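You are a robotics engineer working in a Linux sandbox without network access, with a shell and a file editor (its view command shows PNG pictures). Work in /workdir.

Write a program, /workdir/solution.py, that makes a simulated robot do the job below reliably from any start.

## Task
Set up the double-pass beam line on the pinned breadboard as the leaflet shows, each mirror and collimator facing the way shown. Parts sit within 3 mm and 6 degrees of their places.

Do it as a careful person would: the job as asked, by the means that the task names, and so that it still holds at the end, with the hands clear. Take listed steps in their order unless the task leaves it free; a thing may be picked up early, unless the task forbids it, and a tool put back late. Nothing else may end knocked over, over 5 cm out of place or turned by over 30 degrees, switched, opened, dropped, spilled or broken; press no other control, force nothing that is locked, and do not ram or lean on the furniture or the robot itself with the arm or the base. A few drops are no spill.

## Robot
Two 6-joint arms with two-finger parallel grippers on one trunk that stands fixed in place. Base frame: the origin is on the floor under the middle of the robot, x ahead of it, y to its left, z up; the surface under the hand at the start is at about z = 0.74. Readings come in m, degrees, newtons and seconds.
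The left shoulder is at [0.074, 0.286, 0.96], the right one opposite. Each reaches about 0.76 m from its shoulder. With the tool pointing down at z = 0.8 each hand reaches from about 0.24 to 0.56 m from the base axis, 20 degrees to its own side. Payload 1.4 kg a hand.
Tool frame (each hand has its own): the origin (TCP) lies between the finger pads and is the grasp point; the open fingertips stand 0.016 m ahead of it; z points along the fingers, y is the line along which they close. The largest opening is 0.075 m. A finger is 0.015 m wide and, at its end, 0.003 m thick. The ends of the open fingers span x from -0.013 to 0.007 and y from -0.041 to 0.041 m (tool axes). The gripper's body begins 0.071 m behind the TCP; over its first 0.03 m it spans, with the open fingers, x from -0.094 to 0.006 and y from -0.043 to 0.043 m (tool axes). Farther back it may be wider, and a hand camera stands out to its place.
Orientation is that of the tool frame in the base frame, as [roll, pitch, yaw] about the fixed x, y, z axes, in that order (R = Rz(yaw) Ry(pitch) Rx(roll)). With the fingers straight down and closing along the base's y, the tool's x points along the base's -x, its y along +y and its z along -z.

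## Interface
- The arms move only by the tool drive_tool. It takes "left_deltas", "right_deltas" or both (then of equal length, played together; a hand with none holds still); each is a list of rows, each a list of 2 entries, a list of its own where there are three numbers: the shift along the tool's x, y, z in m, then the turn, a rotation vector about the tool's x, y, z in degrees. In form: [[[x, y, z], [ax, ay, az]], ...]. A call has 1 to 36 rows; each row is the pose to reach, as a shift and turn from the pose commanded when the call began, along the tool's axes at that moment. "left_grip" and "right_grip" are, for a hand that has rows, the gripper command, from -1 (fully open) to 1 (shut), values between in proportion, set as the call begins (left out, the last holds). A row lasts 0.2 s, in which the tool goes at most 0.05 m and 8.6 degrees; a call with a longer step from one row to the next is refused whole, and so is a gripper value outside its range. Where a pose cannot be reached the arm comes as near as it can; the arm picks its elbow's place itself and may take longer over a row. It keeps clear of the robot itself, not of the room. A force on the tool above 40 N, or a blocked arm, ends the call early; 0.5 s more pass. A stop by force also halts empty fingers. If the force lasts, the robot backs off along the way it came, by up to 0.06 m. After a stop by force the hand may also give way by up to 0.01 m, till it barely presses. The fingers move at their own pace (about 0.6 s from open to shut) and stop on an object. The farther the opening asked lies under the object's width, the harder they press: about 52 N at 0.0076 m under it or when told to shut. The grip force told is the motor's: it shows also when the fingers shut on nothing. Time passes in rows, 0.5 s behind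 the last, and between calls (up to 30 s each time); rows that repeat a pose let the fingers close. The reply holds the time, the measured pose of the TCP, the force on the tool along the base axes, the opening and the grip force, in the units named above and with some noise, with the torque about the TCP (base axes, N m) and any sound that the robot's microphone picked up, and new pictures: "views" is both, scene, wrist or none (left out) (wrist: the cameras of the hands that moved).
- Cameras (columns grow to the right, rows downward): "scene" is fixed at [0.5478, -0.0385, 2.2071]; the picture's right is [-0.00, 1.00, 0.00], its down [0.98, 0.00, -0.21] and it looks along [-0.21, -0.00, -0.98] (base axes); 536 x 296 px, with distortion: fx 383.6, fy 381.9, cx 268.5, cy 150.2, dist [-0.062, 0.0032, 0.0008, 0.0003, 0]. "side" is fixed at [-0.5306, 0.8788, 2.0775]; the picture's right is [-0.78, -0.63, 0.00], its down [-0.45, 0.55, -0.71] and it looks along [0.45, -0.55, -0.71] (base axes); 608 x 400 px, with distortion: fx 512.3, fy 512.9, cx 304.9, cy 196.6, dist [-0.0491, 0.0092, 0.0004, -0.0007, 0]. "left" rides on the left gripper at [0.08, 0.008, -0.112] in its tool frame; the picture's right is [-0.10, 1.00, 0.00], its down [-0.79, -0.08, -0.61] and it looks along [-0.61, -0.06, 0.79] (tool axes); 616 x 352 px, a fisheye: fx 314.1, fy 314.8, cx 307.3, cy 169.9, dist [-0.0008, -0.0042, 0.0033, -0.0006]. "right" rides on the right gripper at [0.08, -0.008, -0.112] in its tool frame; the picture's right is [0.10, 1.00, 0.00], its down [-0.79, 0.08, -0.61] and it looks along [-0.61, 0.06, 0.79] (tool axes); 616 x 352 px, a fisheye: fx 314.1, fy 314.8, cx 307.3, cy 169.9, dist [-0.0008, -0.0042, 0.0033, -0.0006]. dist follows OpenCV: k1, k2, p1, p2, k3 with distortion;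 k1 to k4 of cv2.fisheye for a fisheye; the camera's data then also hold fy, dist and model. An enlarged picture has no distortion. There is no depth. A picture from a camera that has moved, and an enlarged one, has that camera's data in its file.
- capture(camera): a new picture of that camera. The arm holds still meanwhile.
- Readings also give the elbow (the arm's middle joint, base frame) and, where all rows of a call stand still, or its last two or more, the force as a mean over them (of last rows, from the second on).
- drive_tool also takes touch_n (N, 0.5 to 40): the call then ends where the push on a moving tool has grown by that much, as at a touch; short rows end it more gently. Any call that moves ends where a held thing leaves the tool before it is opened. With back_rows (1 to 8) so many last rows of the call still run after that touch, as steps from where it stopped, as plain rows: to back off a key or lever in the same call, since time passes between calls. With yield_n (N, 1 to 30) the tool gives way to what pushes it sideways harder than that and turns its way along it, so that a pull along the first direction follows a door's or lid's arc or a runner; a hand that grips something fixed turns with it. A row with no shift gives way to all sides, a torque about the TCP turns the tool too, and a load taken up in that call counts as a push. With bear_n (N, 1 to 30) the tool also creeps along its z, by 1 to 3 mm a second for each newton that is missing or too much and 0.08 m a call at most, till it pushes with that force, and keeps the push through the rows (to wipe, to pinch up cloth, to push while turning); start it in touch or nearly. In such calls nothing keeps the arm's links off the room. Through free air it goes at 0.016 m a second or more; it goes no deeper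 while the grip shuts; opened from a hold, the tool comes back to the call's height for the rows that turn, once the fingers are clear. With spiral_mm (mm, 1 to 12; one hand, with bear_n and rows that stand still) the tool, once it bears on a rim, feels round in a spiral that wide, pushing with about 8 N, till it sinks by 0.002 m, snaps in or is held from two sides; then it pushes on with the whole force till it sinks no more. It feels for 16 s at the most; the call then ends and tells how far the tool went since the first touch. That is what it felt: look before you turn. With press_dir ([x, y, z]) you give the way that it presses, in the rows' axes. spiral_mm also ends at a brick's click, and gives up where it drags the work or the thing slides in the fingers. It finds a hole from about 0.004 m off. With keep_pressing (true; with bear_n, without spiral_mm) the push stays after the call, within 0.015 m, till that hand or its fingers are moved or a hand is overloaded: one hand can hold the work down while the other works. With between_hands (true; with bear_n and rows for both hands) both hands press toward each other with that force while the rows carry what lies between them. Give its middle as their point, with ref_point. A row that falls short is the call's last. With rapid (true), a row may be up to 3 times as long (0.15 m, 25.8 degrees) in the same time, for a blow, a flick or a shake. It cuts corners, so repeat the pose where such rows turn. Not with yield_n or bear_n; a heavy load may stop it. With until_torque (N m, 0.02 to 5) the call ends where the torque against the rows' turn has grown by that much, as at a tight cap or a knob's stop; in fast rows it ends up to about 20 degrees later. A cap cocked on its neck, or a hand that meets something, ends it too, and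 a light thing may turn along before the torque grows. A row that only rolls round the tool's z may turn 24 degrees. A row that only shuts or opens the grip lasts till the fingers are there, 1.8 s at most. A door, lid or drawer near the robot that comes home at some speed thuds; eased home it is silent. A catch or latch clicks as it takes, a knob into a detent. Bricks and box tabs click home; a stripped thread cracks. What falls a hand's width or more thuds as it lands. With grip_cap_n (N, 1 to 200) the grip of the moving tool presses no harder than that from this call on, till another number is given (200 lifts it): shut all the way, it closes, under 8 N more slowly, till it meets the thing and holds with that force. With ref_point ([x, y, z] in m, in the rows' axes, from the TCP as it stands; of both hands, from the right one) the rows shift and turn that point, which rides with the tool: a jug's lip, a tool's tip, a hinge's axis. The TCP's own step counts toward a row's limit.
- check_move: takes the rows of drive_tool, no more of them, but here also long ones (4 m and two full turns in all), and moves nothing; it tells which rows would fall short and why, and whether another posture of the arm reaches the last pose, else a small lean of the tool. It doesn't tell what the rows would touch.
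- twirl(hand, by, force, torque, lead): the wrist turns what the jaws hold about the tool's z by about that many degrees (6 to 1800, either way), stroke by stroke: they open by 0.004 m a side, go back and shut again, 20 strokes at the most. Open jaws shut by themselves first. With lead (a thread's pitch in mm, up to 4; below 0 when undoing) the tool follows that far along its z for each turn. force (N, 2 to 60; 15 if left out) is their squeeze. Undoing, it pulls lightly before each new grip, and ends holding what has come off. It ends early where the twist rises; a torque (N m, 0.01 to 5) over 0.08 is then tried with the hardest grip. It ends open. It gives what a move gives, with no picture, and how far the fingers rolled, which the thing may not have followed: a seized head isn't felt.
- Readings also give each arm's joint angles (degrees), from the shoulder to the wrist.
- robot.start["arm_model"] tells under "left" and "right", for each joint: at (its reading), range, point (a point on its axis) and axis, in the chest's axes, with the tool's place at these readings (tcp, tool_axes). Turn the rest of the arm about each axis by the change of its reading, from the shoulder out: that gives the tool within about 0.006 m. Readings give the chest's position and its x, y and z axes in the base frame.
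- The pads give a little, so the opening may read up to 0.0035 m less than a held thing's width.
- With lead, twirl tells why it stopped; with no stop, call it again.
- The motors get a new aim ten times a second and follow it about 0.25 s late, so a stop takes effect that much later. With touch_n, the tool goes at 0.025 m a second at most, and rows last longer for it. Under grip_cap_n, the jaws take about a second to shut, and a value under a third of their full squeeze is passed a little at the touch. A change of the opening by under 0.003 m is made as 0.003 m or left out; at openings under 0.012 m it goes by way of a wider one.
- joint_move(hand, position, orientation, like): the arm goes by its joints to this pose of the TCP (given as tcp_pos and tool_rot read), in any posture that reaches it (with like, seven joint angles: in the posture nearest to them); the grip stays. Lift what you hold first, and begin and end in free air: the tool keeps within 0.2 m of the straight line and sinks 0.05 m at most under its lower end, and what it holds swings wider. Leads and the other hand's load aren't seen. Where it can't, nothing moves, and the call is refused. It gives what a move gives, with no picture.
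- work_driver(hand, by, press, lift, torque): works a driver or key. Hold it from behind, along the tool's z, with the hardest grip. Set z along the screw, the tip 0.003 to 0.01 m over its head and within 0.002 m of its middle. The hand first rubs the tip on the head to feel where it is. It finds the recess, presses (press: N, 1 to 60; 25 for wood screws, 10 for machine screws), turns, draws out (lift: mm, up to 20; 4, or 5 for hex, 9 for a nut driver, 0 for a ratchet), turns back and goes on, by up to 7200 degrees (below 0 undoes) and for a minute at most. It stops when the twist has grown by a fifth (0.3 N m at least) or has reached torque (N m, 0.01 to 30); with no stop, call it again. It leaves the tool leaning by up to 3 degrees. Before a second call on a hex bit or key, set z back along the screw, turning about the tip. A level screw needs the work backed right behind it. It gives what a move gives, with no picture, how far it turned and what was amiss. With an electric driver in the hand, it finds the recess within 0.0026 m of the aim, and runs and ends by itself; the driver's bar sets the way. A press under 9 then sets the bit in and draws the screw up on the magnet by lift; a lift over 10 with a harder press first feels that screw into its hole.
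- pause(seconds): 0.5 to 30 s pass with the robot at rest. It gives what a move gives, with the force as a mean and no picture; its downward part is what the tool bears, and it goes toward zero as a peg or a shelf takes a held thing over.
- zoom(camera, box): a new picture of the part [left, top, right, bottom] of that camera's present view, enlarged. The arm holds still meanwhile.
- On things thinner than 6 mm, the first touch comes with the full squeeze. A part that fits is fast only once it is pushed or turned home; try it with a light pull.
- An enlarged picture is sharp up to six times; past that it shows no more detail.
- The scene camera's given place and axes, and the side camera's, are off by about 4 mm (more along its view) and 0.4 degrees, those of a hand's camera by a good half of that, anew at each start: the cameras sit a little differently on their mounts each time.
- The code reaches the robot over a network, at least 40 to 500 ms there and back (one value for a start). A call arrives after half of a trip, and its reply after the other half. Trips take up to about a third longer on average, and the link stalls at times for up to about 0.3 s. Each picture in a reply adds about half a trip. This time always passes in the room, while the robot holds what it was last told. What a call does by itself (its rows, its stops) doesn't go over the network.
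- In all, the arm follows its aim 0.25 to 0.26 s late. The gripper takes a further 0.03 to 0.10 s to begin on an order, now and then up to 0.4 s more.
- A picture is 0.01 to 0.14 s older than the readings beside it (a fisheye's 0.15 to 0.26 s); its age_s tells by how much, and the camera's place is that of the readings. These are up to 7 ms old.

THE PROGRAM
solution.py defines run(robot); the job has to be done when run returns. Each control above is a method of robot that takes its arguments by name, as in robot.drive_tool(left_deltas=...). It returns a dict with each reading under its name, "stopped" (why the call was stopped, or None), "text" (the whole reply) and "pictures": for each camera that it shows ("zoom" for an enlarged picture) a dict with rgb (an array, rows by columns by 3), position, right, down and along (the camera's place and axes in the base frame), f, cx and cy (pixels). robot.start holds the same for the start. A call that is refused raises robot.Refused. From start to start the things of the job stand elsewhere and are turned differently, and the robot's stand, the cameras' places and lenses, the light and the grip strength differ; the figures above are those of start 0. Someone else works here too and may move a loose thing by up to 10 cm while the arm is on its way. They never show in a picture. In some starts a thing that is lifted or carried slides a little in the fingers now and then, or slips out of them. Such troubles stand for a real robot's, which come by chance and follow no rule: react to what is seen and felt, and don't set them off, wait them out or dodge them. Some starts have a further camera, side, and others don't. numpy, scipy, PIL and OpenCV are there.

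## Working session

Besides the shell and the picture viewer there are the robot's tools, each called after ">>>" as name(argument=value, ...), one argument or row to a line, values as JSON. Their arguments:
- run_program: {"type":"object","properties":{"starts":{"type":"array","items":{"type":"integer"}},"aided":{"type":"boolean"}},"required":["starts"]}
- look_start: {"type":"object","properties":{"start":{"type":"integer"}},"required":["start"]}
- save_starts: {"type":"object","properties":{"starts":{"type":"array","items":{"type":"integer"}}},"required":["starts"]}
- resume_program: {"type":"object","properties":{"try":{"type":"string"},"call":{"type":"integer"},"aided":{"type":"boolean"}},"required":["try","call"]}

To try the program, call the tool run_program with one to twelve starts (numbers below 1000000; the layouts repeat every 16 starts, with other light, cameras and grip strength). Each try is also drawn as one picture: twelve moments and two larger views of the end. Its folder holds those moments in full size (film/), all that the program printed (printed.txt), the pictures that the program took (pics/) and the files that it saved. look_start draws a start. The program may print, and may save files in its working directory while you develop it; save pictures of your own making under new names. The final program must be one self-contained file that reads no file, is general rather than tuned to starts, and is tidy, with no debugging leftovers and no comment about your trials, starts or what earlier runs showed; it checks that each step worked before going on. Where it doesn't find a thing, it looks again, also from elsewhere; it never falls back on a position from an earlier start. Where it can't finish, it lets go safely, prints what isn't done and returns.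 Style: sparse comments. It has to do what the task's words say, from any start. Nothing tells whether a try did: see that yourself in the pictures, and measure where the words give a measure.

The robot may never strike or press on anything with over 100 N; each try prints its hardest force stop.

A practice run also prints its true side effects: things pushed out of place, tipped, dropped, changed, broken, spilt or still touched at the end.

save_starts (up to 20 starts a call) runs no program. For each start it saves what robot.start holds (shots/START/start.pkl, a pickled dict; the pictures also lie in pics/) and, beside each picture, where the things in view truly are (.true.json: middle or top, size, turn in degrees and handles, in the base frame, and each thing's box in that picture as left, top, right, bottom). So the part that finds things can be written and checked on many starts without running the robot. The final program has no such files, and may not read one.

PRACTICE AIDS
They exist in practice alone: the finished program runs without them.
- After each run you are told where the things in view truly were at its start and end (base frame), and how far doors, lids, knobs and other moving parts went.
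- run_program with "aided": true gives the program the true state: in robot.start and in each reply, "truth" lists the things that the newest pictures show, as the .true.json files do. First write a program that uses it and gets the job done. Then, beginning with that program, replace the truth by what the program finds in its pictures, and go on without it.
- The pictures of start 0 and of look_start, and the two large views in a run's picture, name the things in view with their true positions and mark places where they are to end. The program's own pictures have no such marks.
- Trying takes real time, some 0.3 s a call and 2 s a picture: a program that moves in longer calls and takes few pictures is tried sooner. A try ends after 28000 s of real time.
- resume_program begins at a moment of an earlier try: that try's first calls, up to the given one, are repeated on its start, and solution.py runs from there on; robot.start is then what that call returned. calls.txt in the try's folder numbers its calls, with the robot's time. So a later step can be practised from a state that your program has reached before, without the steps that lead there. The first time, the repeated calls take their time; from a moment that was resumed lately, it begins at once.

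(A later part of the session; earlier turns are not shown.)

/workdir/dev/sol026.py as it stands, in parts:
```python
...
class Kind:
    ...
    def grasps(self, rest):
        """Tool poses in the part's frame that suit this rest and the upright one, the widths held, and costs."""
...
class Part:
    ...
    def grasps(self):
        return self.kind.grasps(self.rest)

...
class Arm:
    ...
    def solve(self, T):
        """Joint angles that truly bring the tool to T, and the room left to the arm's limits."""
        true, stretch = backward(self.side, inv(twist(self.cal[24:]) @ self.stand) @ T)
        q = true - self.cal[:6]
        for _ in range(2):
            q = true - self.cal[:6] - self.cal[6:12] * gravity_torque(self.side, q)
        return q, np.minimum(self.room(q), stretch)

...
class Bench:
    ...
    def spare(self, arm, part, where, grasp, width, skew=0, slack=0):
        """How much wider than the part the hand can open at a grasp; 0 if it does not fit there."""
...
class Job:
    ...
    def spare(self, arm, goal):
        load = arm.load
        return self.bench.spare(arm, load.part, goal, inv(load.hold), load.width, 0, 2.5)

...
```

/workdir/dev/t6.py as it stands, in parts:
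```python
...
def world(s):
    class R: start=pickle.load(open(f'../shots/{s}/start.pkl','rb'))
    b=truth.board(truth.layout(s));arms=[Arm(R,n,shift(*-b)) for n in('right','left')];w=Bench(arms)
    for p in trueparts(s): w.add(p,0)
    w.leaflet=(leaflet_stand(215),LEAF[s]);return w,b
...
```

```bash
cd /workdir/dev; export OMP_NUM_THREADS=1; sed -n 628,650p ../runs/026_start77/log.txt | grep -v "reach mm\| board \|home_in" | cut -c1-120; cat > t43.py <<'E'
from t6 import *
w,b=world(6);p=next(p for p in w.parts if p.name=='end mirror');G,W,C=p.grasps;goal=STATIONS[8][1]
for arm in w.arms[:1]:
    for g,wd,c in zip(G,W,C):
        T=goal@g;q,room=arm.solve(T)
        if room>-15 and T[2,2]<-.45: print(arm.name,round(wd),'tcp',g[:3,3].round(),'z',T[:3,2].round(2),'cost %.2f room %.0f'%(c,room),w.spare(arm,p,goal,g,wd))
for n,k in KINDS.items(): print(n,[(i,r[2,:3].round(2).tolist(),len(k.grasps(i)[0])) for i,r in enumerate(k.rests)])
E
python3 t43.py
```

```text
== CARRY yellow f>15 r c0.4 tilt10/10 w6 room75/31
[845 1803s]  sight yellow frame 0.75 [ 0.   -0.5   0.41  0.4   0.46 -0.35] z -5.6
[848 1807s]  sight yellow frame 0.83 [ 0.19 -0.11  0.04 -0.    0.07 -0.06] z -5.5
[851 1811s]  grip 0 -> 5.0
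[854 1819s]  load 0.60 [8.9, 0.0, 4.4, -0.4, 6.6, 1.0] SLID 
[857 1825s]  load 0.60 [-0.0, 0.2, 0.1, -0.2, 0.0, 0.1]  
[857 1825s]  off goal [-1.3   2.47 35.12  0.78  0.47  0.01] corr [-0.21  0.04  0.86]
[861 1832s]  load 0.60 [-0.2, 0.3, 0.3, -0.2, 0.0, 0.1]  
[861 1833s]  off goal [-1.01  1.49 30.44  0.48  0.2   0.09] corr [-0.09 -0.03  1.08]
[863 1844s]  shake [ 3.08  1.23 -0.64]
[865 1846s]  load 0.60 [-0.2, 0.2, 0.4, -0.1, -0.0, 0.0]  
[865 1846s]  off goal [-1.16  2.35 29.66  0.41 -0.11  0.26] corr [-0.1  -0.19  1.05]
[865 1846s]  PRESS False
right 10 tcp [-0.  6. 43.] z [ 0.42  0.   -0.91] cost 2.05 room -9 0
right 10 tcp [-0.  6. 44.] z [ 0.5   0.   -0.87] cost 2.36 room 11 16
input collimator [(0, [0.0, 0.0, 1.0], 104), (1, [0.96, 0.0, 0.29], 45), (2, [0.78, 0.55, -0.3], 51), (3, [0.78, -0.55, -0.3], 51), (4, [0.69, 0.0, -0.72], 23), (5, [0.0, 0.95, -0.3], 35), (6, [0.0, -0.95, -0.3], 34), (7, [-0.99, 0.0, -0.13], 36)]
output collimator [(0, [0.0, 0.0, 1.0], 104), (1, [0.96, 0.0, 0.29], 45), (2, [0.78, 0.55, -0.3], 51), (3, [0.78, -0.55, -0.3], 51), (4, [0.69, 0.0, -0.72], 23), (5, [0.0, 0.95, -0.3], 35), (6, [0.0, -0.95, -0.3], 34), (7, [-0.99, 0.0, -0.13], 36)]
end mirror [(0, [0.0, 0.0, 1.0], 78), (1, [0.98, 0.0, -0.19], 33), (2, [0.0, 0.94, -0.33], 24), (3, [0.0, -0.94, -0.33], 13), (4, [-0.99, 0.09, 0.07], 39)]
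folding mirror [(0, [0.0, 0.0, 1.0], 78), (1, [0.98, 0.0, 0.21], 64), (2, [0.24, 0.86, -0.45], 14), (3, [0.0, 0.93, -0.37], 14), (4, [0.0, -0.92, -0.39], 22), (5, [-0.6, -0.6, -0.54], 19), (6, [-1.0, 0.0, -0.01], 15)]
shutter [(0, [0.0, 0.0, 1.0], 104), (1, [0.99, 0.0, -0.13], 36), (2, [0.0, 0.95, -0.3], 35), (3, [0.0, -0.95, -0.3], 34), (4, [-0.99, 0.0, -0.13], 36)]
modulator [(0, [0.0, 0.0, 1.0], 100), (1, [1.0, 0.01, 0.0], 42), (2, [0.0, 0.95, -0.32], 55), (3, [0.0, -0.95, -0.32], 55), (4, [-1.0, 0.01, 0.0], 42)]
isolator [(0, [0.0, 0.0, 1.0], 96), (1, [1.0, 0.0, 0.0], 42), (2, [0.0, 0.89, -0.45], 45), (3, [0.0, -0.89, -0.45], 45), (4, [-0.99, 0.01, 0.11], 44)]
splitter [(0, [0.0, 0.0, 1.0], 104), (1, [1.0, 0.0, 0.0], 40), (2, [0.0, 0.95, -0.32], 55), (3, [0.0, -0.95, -0.32], 55), (4, [-1.0, 0.0, 0.0], 40)]
iris [(0, [0.0, 0.0, 1.0], 94), (1, [0.98, 0.0, -0.22], 28), (2, [0.0, 0.9, -0.43], 26), (3, [0.0, -0.9, -0.43], 26), (4, [-0.98, 0.0, -0.22], 28)]
holder [(0, [0.0, 0.0, 1.0], 96), (1, [0.98, 0.0, -0.18], 33), (2, [0.0, 0.94, -0.35], 31), (3, [0.0, -0.94, -0.35], 31), (4, [-0.98, 0.0, -0.18], 33)]
red frame [(0, [0.0, 0.0, 1.0], 102), (1, [1.0, 0.0, 0.0], 26), (2, [0.0, 1.0, 0.0], 44), (3, [0.0, -1.0, 0.0], 44), (4, [-1.0, 0.0, 0.0], 26)]
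blue frame [(0, [0.0, 0.0, 1.0], 102), (1, [1.0, 0.0, 0.0], 26), (2, [0.0, 1.0, 0.0], 44), (3, [0.0, -1.0, 0.0], 44), (4, [-1.0, 0.0, 0.0], 26)]
yellow frame [(0, [0.0, 0.0, 1.0], 102), (1, [1.0, 0.0, 0.0], 26), (2, [0.0, 1.0, 0.0], 44), (3, [0.0, -1.0, 0.0], 44), (4, [-1.0, 0.0, 0.0], 26)]
green frame [(0, [0.0, 0.0, 1.0], 102), (1, [1.0, 0.0, 0.0], 26), (2, [0.0, 1.0, 0.0], 44), (3, [0.0, -1.0, 0.0], 44), (4, [-1.0, 0.0, 0.0], 26)]
```

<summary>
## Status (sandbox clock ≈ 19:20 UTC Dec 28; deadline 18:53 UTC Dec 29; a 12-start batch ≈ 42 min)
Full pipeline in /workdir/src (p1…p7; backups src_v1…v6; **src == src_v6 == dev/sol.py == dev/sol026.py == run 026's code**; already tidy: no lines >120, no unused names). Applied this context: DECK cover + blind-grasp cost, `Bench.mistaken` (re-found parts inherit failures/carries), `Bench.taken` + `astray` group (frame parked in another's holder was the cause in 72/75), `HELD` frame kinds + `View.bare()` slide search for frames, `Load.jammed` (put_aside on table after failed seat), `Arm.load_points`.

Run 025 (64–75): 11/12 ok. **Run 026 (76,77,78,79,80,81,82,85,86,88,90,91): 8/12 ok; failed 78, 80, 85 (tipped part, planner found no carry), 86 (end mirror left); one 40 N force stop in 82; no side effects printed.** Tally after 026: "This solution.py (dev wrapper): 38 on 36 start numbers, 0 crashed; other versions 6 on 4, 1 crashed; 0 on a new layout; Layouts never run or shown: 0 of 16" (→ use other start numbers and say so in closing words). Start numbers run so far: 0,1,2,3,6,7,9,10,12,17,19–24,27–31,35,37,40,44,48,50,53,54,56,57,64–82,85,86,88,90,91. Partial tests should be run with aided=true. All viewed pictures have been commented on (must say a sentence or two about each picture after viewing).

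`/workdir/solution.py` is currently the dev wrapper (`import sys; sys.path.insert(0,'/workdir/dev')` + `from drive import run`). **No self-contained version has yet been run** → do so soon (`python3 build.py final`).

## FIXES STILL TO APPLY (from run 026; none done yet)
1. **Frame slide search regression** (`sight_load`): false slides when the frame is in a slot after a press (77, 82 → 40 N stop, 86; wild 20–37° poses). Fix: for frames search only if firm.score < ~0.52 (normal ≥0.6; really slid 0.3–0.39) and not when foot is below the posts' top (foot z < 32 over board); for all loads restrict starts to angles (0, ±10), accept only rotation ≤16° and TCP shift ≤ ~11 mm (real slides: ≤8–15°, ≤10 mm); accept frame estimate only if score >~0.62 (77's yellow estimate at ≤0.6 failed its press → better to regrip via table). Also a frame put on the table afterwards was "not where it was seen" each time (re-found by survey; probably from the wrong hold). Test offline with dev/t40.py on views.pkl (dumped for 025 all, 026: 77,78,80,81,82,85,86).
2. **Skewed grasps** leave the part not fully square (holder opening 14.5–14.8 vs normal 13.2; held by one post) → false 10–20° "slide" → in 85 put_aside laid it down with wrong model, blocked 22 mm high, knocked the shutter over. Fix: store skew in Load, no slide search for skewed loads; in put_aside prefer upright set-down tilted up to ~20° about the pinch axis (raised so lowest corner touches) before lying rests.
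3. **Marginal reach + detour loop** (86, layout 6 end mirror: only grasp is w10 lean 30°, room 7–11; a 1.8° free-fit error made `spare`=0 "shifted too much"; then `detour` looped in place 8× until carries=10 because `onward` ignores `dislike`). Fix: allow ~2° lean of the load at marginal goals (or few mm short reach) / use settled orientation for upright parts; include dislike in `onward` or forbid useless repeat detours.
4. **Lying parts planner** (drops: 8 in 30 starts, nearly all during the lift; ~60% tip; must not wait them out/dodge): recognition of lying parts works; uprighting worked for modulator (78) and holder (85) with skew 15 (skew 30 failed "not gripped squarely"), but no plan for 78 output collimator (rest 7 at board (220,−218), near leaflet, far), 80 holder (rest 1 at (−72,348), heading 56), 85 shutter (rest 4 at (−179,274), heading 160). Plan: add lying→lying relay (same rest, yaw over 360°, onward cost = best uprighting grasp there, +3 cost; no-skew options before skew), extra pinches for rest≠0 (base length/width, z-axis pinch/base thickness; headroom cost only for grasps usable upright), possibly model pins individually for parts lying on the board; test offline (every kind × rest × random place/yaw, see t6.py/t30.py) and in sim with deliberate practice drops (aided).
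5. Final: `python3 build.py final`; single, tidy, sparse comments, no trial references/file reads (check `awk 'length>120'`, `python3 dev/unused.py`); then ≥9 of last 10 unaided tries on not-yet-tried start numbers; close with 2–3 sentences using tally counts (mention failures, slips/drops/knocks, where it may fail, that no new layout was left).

```bash
cd /workdir; ls; wc -l src/*; cat src/p1* src/p2*
```

```text
build.py
dev
lay.py
m_left.png
m_right.png
m_scene.png
m_side.png
pics
runs
shots
solution.py
src
src_v1
src_v2
src_v3
src_v4
src_v5
src_v6
start0
v.png
v2.png
v3.png
  207 src/p1_geom.py
  301 src/p2_models.py
  314 src/p3_arm.py
  187 src/p4a_vision.py
  158 src/p4b_find.py
  261 src/p5_plan.py
  171 src/p6_job.py
  338 src/p7_work.py
 1937 total
"""Sets up the double-pass beam line on the pinned breadboard.

Lengths are in mm, angles in degrees. The world frame is the board's: its origin lies in the
middle of the board's top, x points away from the robot and y to the robot's left.
"""
from collections import namedtuple
from contextlib import suppress
from copy import copy
from functools import cache, cached_property
from itertools import product

import cv2
import numpy as np
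from scipy.spatial import ConvexHull, KDTree
from scipy.spatial.transform import Rotation

RAD = np.pi / 180
TABLE = -12.0
NOTHING = np.zeros((0, 3))


class Trouble(Exception):
    """A step did not work."""


# ---------------------------------------------------------------- geometry

def pose(R=np.eye(3), p=(0, 0, 0)):
    T = np.eye(4)
    T[:3, :3], T[:3, 3] = R, p
    return T


def shift(x=0, y=0, z=0):
    return pose(p=(x, y, z))


def turn(axis, angle):
    """Turn about x, y or z; takes arrays of angles too."""
    a = np.asarray(angle) * RAD
    i, j = {'x': (1, 2), 'y': (2, 0), 'z': (0, 1)}[axis]
    T = np.tile(np.eye(4), a.shape + (1, 1))
    T[..., i, i] = T[..., j, j] = np.cos(a)
    T[..., j, i] = np.sin(a)
    T[..., i, j] = -np.sin(a)
    return T


inv = np.linalg.inv


def apply(T, P):
    return np.asarray(P, float) @ T[:3, :3].T + T[:3, 3]


def apply_each(poses, P):
    return P @ poses[:, :3, :3].transpose(0, 2, 1) + poses[:, None, :3, 3]


def twist(x):
    return pose(Rotation.from_rotvec(x[3:], degrees=True).as_matrix(), x[:3])


def untwist(T):
    return np.concatenate([T[..., :3, 3], Rotation.from_matrix(T[..., :3, :3]).as_rotvec(degrees=True)], -1)


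def norm(v):
    return np.linalg.norm(v, axis=-1)


def unit(v):
    return v / (norm(v)[..., None] + 1e-12)


def heading(T):
    return np.arctan2(T[1, 0], T[0, 0]) / RAD


def turned(T, angle):
    """A pose turned on the spot about the vertical."""
    return pose(turn('z', angle)[:3, :3] @ T[:3, :3], T[:3, 3])


def spread(*sigmas):
    return np.diag(np.square(np.array(sigmas, float)))


def thin_out(points, gap):
    return points[np.unique(np.round(points / gap), axis=0, return_index=True)[1]]


def tool_down(yaw=0, lean=0, roll=0):
    return turn('z', yaw) @ turn('y', -lean) @ turn('x', roll) @ turn('y', 180)


def block(x0, x1, y0, y1, z0, z1, corner=0, bevel=0):
    levels = [(z0, 0), (z1 - bevel, 0), (z1, bevel)] if bevel else [(z0, 0), (z1, 0)]
    points = []
    for z, k in levels:
        c = corner + 0.41 * k if corner else k
        for x, sx in ((x0, 1), (x1, -1)):
            for y, sy in ((min(y0, y1), 1), (max(y0, y1), -1)):
                points += [(x + sx * c, y + sy * k, z), (x + sx * k, y + sy * c, z)]
    return np.unique(np.array(points, float), axis=0)


def ring(axis, level, u, v, radius, n=24):
    t = np.arange(n) * 2 * np.pi / n
    return np.insert(np.c_[u + radius * np.cos(t), v + radius * np.sin(t)], axis, level, axis=1)


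def rod(axis, start, end, u, v, radius, n=24):
    return np.vstack([ring(axis, level, u, v, radius, n) for level in (start, end)])


def disc(axis, level, u, v, radius, facing):
    return ring(axis, level, u, v, radius), np.eye(3)[axis] * facing


class Body:
    """Convex solids, with discs and lines drawn on them."""
    OUTLINE, CREASE, LINE, RED_LINE = range(4)

    def __init__(self, solids, discs=(), lines=(), step=1.2):
        self.hulls = [ConvexHull(points) for points in solids]
        self.planes = [np.unique(hull.equations.round(6), axis=0) for hull in self.hulls]
        self.corners = np.vstack(solids)
        self.centre = (self.corners.min(0) + self.corners.max(0)) / 2
        self.radius = norm(self.corners - self.centre).max()
        self.discs, self.lines, self.step = discs, lines, step

    @cached_property
    def edges(self):
        """Points along all edges: place, direction, the normals on both sides, kind."""
        found, up = [], np.array([0, 0, 1.0])
        for hull in self.hulls:
            normals = hull.equations[:, :3]
            for f, (triangle, others) in enumerate(zip(hull.simplices, hull.neighbors)):
                for m, g in enumerate(others):
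                    cos = normals[f] @ normals[g]
                    if g > f and cos < 0.9999:
                        a, b = hull.points[np.delete(triangle, m)]
                        found.append((a, b, normals[f], normals[g], self.CREASE if cos < 0.85 else self.OUTLINE))
        for points, normal in self.discs:
            found += [(a, b, normal, normal, self.CREASE) for a, b in zip(points, np.roll(points, 1, 0))]
        found += [(np.r_[a, 0.0], np.r_[b, 0.0], up, up, kind) for a, b, kind in self.lines]
        rows = []
        for a, b, *rest in found:
            n = max(1, round(norm((b - a) / self.step)))
            if norm(b - a) > 0.5:
                rows += [(a + (b - a) * (k + 0.5) / n, unit(b - a), *rest) for k in range(n)]
        return [np.array(column) for column in zip(*rows)]

    @cached_property
    def skin(self):
        """Points about 3 mm apart all over the surface."""
        points = []
        for hull in self.hulls:
            for a, b, c in hull.points[hull.simplices]:
                n = int(max(norm(b - a), norm(c - a), norm(c - b)) / 3) + 1
                points += [a + ((b - a) * i + (c - a) * j) / n for i in range(n + 1) for j in range(n + 1 - i)]
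        return thin_out(np.array(points), 2.5)

    def distance(self, P):
        """A lower bound of the points' distance, negative inside."""
        return np.min([(P @ planes[:, :3].T + planes[:, 3]).max(-1) for planes in self.planes], 0)

    def crossings(self, P, Q, grow=0.0):
        """For each solid, where the lines from P (0) to Q (1) enter and leave it."""
        for planes in self.planes:
            a = P @ planes[:, :3].T + planes[:, 3] - grow
            b = Q @ planes[:, :3].T + planes[:, 3] - grow
            t = a / (a - b + 1e-12)
            enter = np.where(a > 0, np.where(b > 0, 2, t), 0).max(-1)
            yield enter, np.where((a <= 0) & (b > 0), t, 1).min(-1)

    def blocks(self, P, Q, grow=0.0):
        """Which of the lines from P to Q pass through the body."""
        D = Q - P
        t = np.clip(((self.centre - P) * D).sum(1) / ((D * D).sum(1) + 1e-9), 0, 1)
        near = np.flatnonzero(norm(P + t[:, None] * D - self.centre) < self.radius + 2 * max(grow, 0))
        hit = np.zeros(len(P), bool)
        if len(near):
            for enter, leave in self.crossings(P[near], Q if Q.ndim == 1 else Q[near], grow):
                hit[near] |= enter < leave
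        return hit

    def seen_edges(self, eye):
        P, D, left, right, kind = self.edges
        ray = unit(eye - P)
        a, b = (ray * left).sum(1), (ray * right).sum(1)
        outline = (a > 0.08) != (b > 0.08)
        k = np.flatnonzero(outline | ((kind != self.OUTLINE) & (a > 0.15) & (b > 0.15)))
        k = k[~self.blocks(P[k], eye, -0.15)]
        return P[k], D[k], np.where(outline[k], self.OUTLINE, kind[k])


def hidden(P, eye, covers):
    """Which points are hidden from the eye by covers, given as (body, pose, margin)."""
    out = np.zeros(len(P), bool)
    for body, T, margin in covers:
        back = inv(T)
        out |= body.blocks(apply(back, P), apply(back, eye), margin)
    return out


# ---------------------------------------------------------------- the hand, the bench and the parts

def finger_piece(*levels):
    return np.array([(x, y, z) for z, far, thick in levels for x in (7.5, far) for y in (0, thick)], float)


FINGER_PIECES = [finger_piece((16, -5, 2.5), (-12, -31, 6.5)),
                 finger_piece((-12, -31, 6.5), (-34, -54, 15.5)),
                 finger_piece((-34, -54, 15.5), (-45, -94, 20), (-55, -94, 24), (-71, -94, 24))]
FINGERS = {side: Body([piece * (1, side, 1) for piece in FINGER_PIECES]) for side in (1, -1)}
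PALM = Body([block(-94, 9, -52, 52, -101, -68), block(-80, -8, -36, 36, -200, -101)])
CAMERA = Body([apply(shift(86, 0, -128) @ turn('y', -37.6), block(-13, 13, -23, 23, -13, 13)),
               block(-14, 80, -16, 16, -140, -120)])
LIMBS = [Body([block(-45, 45, -45, 45, -45, 300)]), Body([block(-45, 280, -45, 45, -35, 105)]),
         Body([block(-45, 110, -45, 45, -60, 60)])]


def hand_bodies(opening):
    return [(FINGERS[side], shift(y=side * opening / 2)) for side in (1, -1)] + [(PALM, np.eye(4))]


@cache
def hand_points(opening):
    points = [apply(T, np.vstack([body.corners, thin_out(body.skin, 20)]))
              for body, T in hand_bodies(opening) + [(CAMERA, np.eye(4))]]
    return np.vstack(points)


# The leaflet's plan: what stands where, and how it is turned.
FAR_ROW = ['input collimator', 'isolator', 'holder', 'splitter', 'modulator', 'holder', 'holder', 'iris', 'end mirror']
STATIONS = [(name, shift(43, 168 - 42 * k) @ turn('z', -90)) for k, name in enumerate(FAR_ROW)] + [
    ('folding mirror', shift(-43, 42) @ turn('z', -90)), ('holder', shift(-43, -21) @ turn('z', -90)),
    ('shutter', shift(-43, -84) @ turn('z', -90)), ('output collimator', shift(-43, -168) @ turn('z', 90))]
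PINNED = len(STATIONS)
HOLDER_OF = {'red frame': 2, 'blue frame': 5, 'yellow frame': 6, 'green frame': 10}
STATIONS += [(name, STATIONS[k][1] @ shift(z=8)) for name, k in HOLDER_OF.items()]
BEAM = [((43, 166), (43, -166)), ((-43, 40), (-43, -166)), ((40, 42), (-40, 42))]
PIN_HEIGHT, POST_HEIGHT, RACK_FLOOR = 7.4, 26.0, -6.0


def board_lines():
    lines = [(a, b, Body.RED_LINE) for a, b in BEAM]
    for _, T in STATIONS[:PINNED]:
        x, y = T[:2, 3]
        for s in (1, -1):
            lines.append(((x - 26, y + s * 12.86), (x + 26, y + s * 12.86), Body.LINE))
            lines.append(((x + s * 27.86, y - 11), (x + s * 27.86, y + 11), Body.LINE))
    return lines


BOARD = Body([block(-79, 79, -194, 194, TABLE, 0)], lines=board_lines(), step=3.5)
# Kept clear of: the bench, the board with its pins, the things at both ends of the bench, the wall.
FIXTURES = Body([block(-2000, 2000, -2000, 2000, -500, TABLE), block(-79, 79, -194, 194, TABLE, PIN_HEIGHT),
                 block(0, 140, 385, 1200, TABLE, 45), block(-260, 0, 405, 1200, TABLE, 5),
                 block(170, 600, 440, 1200, TABLE, 300), block(-260, 460, -1500, -380, TABLE, 97),
                 block(400, 900, -2000, 2000, TABLE, 2000)])
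# In the robot's own frame: its deck, and the room that it keeps round the deck and the shoulders.
DECK = Body([block(-300, 162, -520, 520, 0, 863)])
TRUNK = Body([block(-300, 168, -520, 520, 0, 875)] + [rod(2, 0, 1100, 60, y, 85, 8) for y in (-300, 0, 300)])
LEAFLET_SLOPE = 28
LEAFLET_PICTURES = [[(-193, 27), (-10, 27), (-10, 102), (-193, 102)], [(192, 62), (36, 26), (7, 68), (165, 102)]]


HUES = {'red': 359, 'orange': 28, 'gold': 39, 'yellow': 49, 'green': 136, 'teal': 188, 'blue': 223, 'purple': 265}
PAINTS = [*HUES, 'black', 'metal']


def on_board(point, margin=0):
    return abs(point[0]) < 79 + margin and abs(point[1]) < 194 + margin


def leaflet_stand(half_width):
    return Body([np.array([(x, y, z) for y in (-half_width, half_width)
                           for x, z in ((0, 0), (140, 265), (200, 265), (200, 0))], float)])


BASE = block(-11.8, 11.8, -26.8, 26.8, 0.4, 7.9)


class Kind:
    """A kind of part: its painted solids, and the pairs of faces (direction, from, to) it can be held by."""

    def __init__(self, solids, discs, pinches, twofold=True, base=True, step=1.2):
        if base:
            solids = solids + [(BASE, 'metal')]
            discs = discs + [disc(2, 8, 0, s * 21.5, 2.35, 1) for s in (1, -1)]
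        self.body = Body([points for points, _ in solids], discs, step=step)
        self.paints, self.pinches, self.twofold = [paint for _, paint in solids], pinches, twofold

    @cached_property
    def spots(self):
        """Points on the painted faces, their normals and their paints."""
        found = []
        for hull, planes, paint in zip(self.body.hulls, self.body.planes, self.paints):
            P = thin_out(Body([hull.points]).skin, 3.5)
            heights = P @ planes[:, :3].T + planes[:, 3]
            N = planes[heights.argmax(1), :3]
            edge = ((heights > -0.9) & (N @ planes[:, :3].T < 0.8)).any(1)
            keep = ~edge & (self.body.distance(P + N) > 0) & (paint is not None)
            for points, _ in self.body.discs:
                keep &= norm(P - points.mean(0)) > norm(points[0] - points.mean(0)) + 1
            found += [(p, n, PAINTS.index(paint)) for p, n in zip(P[keep], N[keep])]
        return [np.array(column) for column in zip(*found)]

    @cached_property
    def rests(self):
        """The poses in which it can lie on a level top, upright first."""
        corners = self.body.corners
        centre = np.average([hull.points.mean(0) for hull in self.body.hulls], 0, [h.volume for h in self.body.hulls])
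        found = [np.eye(4)]
        for plane in np.unique(ConvexHull(corners).equations.round(3), axis=0):
            T = shift(z=-plane[3]) @ pose(Rotation.align_vectors([(0, 0, -1)], [plane[:3]])[0].as_matrix())
            P = apply(T, corners)
            edges = ConvexHull(P[P[:, 2] < 0.4, :2]).equations
            stable = (edges @ np.r_[apply(T, centre)[:2], 1]).max() < -1 and T[2, 2] > -0.8
            if stable and all(T[2, :3] @ other[2, :3] < 0.97 for other in found):
                found.append(T)
        return found

    @cached_property
    def reversed_edges(self):
        return KDTree(apply(turn('z', 180), self.body.edges[0]))

    def seen_spots(self, eye):
        P, N, paints = self.spots
        k = np.flatnonzero((unit(eye - P) * N).sum(1) > 0.25)
        k = k[~self.body.blocks(P[k], eye, -0.15)]
        return P[k], paints[k]

    @cache
    def grasps(self, rest):
        """Tool poses in the part's frame that suit this rest and the upright one, the widths held, and costs."""
        grid = np.arange(-50.0, 51)
        x, z = np.meshgrid(grid, grid)
        inside = np.minimum(np.minimum(7.5 - x, 16 - z), (x + 5 + 0.93 * (16 - z)) * 0.73)
        pad, bulk = np.float32([(inside > (0 if rest else 2)) & (z > -14), inside > -3])
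        depth = bulk * np.float32(1 + np.maximum(2 - z, 0) ** 2 / 30)

        def headroom(T, width):
            return apply(T, hand_points(round(width)))[:, 2].min() + T[2, 0] * x + T[2, 2] * z

        found = []
        for direction, low, high, price in self.pinches:
            A, width = turn('z', direction - 90) @ shift(0, (low + high) / 2, 25), high - low
            P, Q = (apply(A, np.stack([x, 0 * x + y, z], -1)) for y in (-50, 50))
            spans = list(self.body.crossings(P, Q))
            front = np.max([np.where(a < b, 50 - 100 * a, -50) for a, b in spans], 0) - width / 2
            back = np.max([np.where(a < b, 100 * b - 50, -50) for a, b in spans], 0) - width / 2
            maps = np.float32([(abs(front) < 0.35) & (abs(back) < 0.35), np.maximum(front, back) > 0.5,
                               np.maximum(front, back) > -width / 2])
            for yaw, lean in product((0, 180), range(-175, 181, 5)):
                R = tool_down(yaw, lean)
                if (self.rests[rest] @ A @ R)[2, 2] > -0.35:
                    continue
                M = R[:3:2, :3:2]
                face, knobs, matter = (cv2.warpAffine(m, np.c_[M, 50 - M @ (50, 50)], (101, 101),
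                                                      flags=cv2.INTER_LINEAR | cv2.WARP_INVERSE_MAP) for m in maps)
                area, struck, covered = (cv2.filter2D(m, -1, k, borderType=cv2.BORDER_CONSTANT)
                                         for m, k in ((face, pad), (knobs, bulk), (matter, depth)))
                cost = 2 * (1 - np.minimum(area, 160) / 160) ** 2 + covered / 900 + 0.004 * abs(x)
                if abs(lean) < 70:
                    cost += 0.12 * np.maximum(16 - headroom(A @ R, width), 0)
                floored = headroom(self.rests[rest] @ A @ R, width + 16) < 1
                cost[(struck > 0.5) | (area < 20) | (covered > 1200) | floored] = np.inf
                i = np.unravel_index(cost.argmin(), cost.shape)
                if np.isfinite(cost[i]):
                    found.append((A @ R @ shift(x[i], 0, z[i]), width, cost[i] + price))
        return [np.array(column) for column in zip(*found)] or [np.zeros((0, 4, 4)), np.zeros(0), np.zeros(0)]


HOUSING = (-6.9, 6.9, -15, 15, 9.3, 45.9, 1.5, 0.9)


def both_faces(level, height, radius):
    return [disc(0, s * (level + 0.2), 0, height, radius, s) for s in (1, -1)]


def square_pinches(x, y, price=0.2):
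    return [(0, -x, x, 0), (90, -y, y, price)]


def collimator(paint):
    return Kind([(block(*HOUSING), paint), (rod(0, -16.2, -6.9, 0, 30, 4, 12), None),
                 (rod(0, -19.9, -16.2, 0, 30, 2.7, 12), None)], [disc(0, 7.1, 0, 30, 4.8, 1)],
                square_pinches(6.9, 15), False)


def mirror(paint, angle):
    solids = [(block(-4, 5, -14, 14, 8, 46, 2, 1.3), paint), (rod(0, -5.45, -4, 0, 30, 10.4, 32), None)]
    solids += [(rod(0, 5, 15.8, -9 * s, 30 + 11 * s, 4, 10), None) for s in (1, -1)]
    return Kind([(apply(turn('z', angle), points), colour) for points, colour in solids], [],
                [(angle, -5.45, 5, 0.6), (angle + 90, -14, 14, 0)], False)


def posts(foot, top):
    back = np.vstack([block(-6.9, 6.9, 13.3, 17.05, foot, top - 3), block(-6.9, 6.9, 14.5, 17.05, foot, top)])
    jaw = np.vstack([block(3.35, 6.9, 9.35, 13.3, foot, top - 3), block(4.5, 6.9, 9.35, 13.3, foot, top)])
    return [back * (1, s, 1) for s in (1, -1)] + [jaw * (k, s, 1) for s in (1, -1) for k in (1, -1)]


def frame(name, surround=(), step=1.2):
    outline = [(11.4, 0), (12.9, 1.5), (12.9, 43.7), (8.9, 47.7)]
    plate = np.array([(x, s * y, z) for x in (-2.95, 2.95) for s in (1, -1) for y, z in outline])
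    return Kind([(plate, name.split()[0])] + [(points, None) for points in surround], both_faces(2.95, 22, 7.3),
                square_pinches(2.95, 12.9, 0.5), base=False, step=step)


KINDS = {
    'input collimator': collimator('teal'),
    'output collimator': collimator('blue'),
    'end mirror': mirror('red', 0),
    'folding mirror': mirror('metal', 225),
    'shutter': Kind([(block(*HOUSING), 'orange')], both_faces(6.9, 30, 3.5), square_pinches(6.9, 15)),
    'modulator': Kind([(block(-11.9, 11.9, -15, 15, 8, 44, 1.4, 0.8), 'purple'),
                       (rod(2, 44, 51.5, 0, 0, 3.4, 12), None)],
                      both_faces(11.9, 30, 2), square_pinches(11.9, 15)),
    'isolator': Kind([(rod(0, -13.8, 13.8, 0, 29.8, 13.95, 32), 'gold'),
                      (block(-10.8, 10.8, -11.6, 11.6, 8.4, 20.3, 1), 'black')],
                     both_faces(13.8, 29.8, 2.5), square_pinches(13.8, 14, 0.5)),
    'splitter': Kind([(block(-11.8, 11.8, -14.5, 14.5, 40.1, 44.9, 1.2), 'metal'),
                      (block(-9.9, 9.9, -9.9, 9.9, 20.4, 40.1, 0.3), None),
                      (block(-11.7, 11.7, -14.5, 14.5, 8.8, 20.4, 1.3), 'black')], [], square_pinches(11.8, 14.5)),
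    'iris': Kind([(rod(0, -3.7, 3.7, 0, 29.8, 14.8, 32), 'black'), (block(-3.7, 3.7, -5.9, 5.9, 8.4, 17, 0.8), 'black'),
                  (rod(2, 42, 53.8, 0, 0, 1.5, 8), None)], both_faces(3.7, 29.8, 8.4), square_pinches(3.7, 14.8, 1.5)),
    'holder': Kind([(points, 'black') for points in posts(8, 34)], [], square_pinches(6.9, 17.05)),
    **{name: frame(name, step=0.6) for name in HOLDER_OF},
}


@cache
def filled_board(stations):
    solids = [apply(T, hull.points) for name, T in (STATIONS[k] for k in stations) for hull in KINDS[name].body.hulls]
    return Body(solids + [BOARD.corners], lines=BOARD.lines, step=BOARD.step)


RACK_POSTS = Body(posts(0, 16))
# A frame together with the slot that it stands in, by the height of its foot.
SLOTTED = {(name, level): frame(name, surround) for name in HOLDER_OF for level, surround in (
    (RACK_FLOOR, posts(0, 16)), (8, posts(0, POST_HEIGHT) + [BASE - (0, 0, 8)]))}
# Between the fingers a frame shows its rim alone, and the short edges across that tell how it sits.
HELD = {name: frame(name, step=(0.2, 1.5, 1.5)) for name in HOLDER_OF}


class Part:
    def __init__(self, name, T, score=1.0):
        self.name, self.kind, self.T, self.score = name, KINDS[name], T, score
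        self.station, self.carries, self.failures = None, 0, []

    @property
    def middle(self):
        return apply(self.T, self.kind.body.centre)

    def dislike(self, arm, grasp):
        """A cost for grasps like those that have failed."""
        return sum(1 + 1.5 * (other is arm) for other, tried in self.failures if tried[:3, 2] @ grasp[:3, 2] > 0.97)

    @property
    def rest(self):
        return int(np.argmax([rest[2, :3] @ self.T[2, :3] for rest in self.kind.rests]))

    @property
    def grasps(self):
        return self.kind.grasps(self.rest)

    @property
    def with_slot(self):
        """How it looks together with the slot that it stands in; None if it stands in none."""
        return SLOTTED.get((self.name, round(self.settled[2, 3]))) if self.T[2, 2] > 0.95 else None

    @property
    def settled(self):
        """The nearest pose in which it rests on the bench, on the board or in a slot."""
        rest = self.kind.rests[self.rest]
        T = self.T @ inv(rest)
        top, slot = (0, 8) if on_board(self.middle) else (TABLE, RACK_FLOOR)
        slotted = self.name in HOLDER_OF and not self.rest and T[2, 3] > (top + slot) / 2
        return shift(*T[:2, 3], slot if slotted else top) @ turn('z', heading(T)) @ rest


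class Load:
    """A part in the fingers; hold is its pose in the tool's frame, anchor the one it had since it last slid."""

    def __init__(self, part, hold, grasp, width):
        self.part, self.source, self.width, self.score, self.jammed = part, part.T, width, 0.6, False
        # The pads centre the part and set it square to them.
        self.hold = self.anchor = twist(untwist(hold @ grasp) * (1, 0, 1, 0, 1, 0)) @ inv(grasp)

    @property
    def points(self):
        return apply(self.hold, self.part.kind.body.corners)

    @property
    def foot(self):
        return self.hold[:3, 3]


def is_home(T, goal):
    off = untwist(inv(goal) @ T)
    return norm(off[:2]) < 3.2 and -4 < off[2] < 2.5 and norm(off[3:]) < 4.5
```

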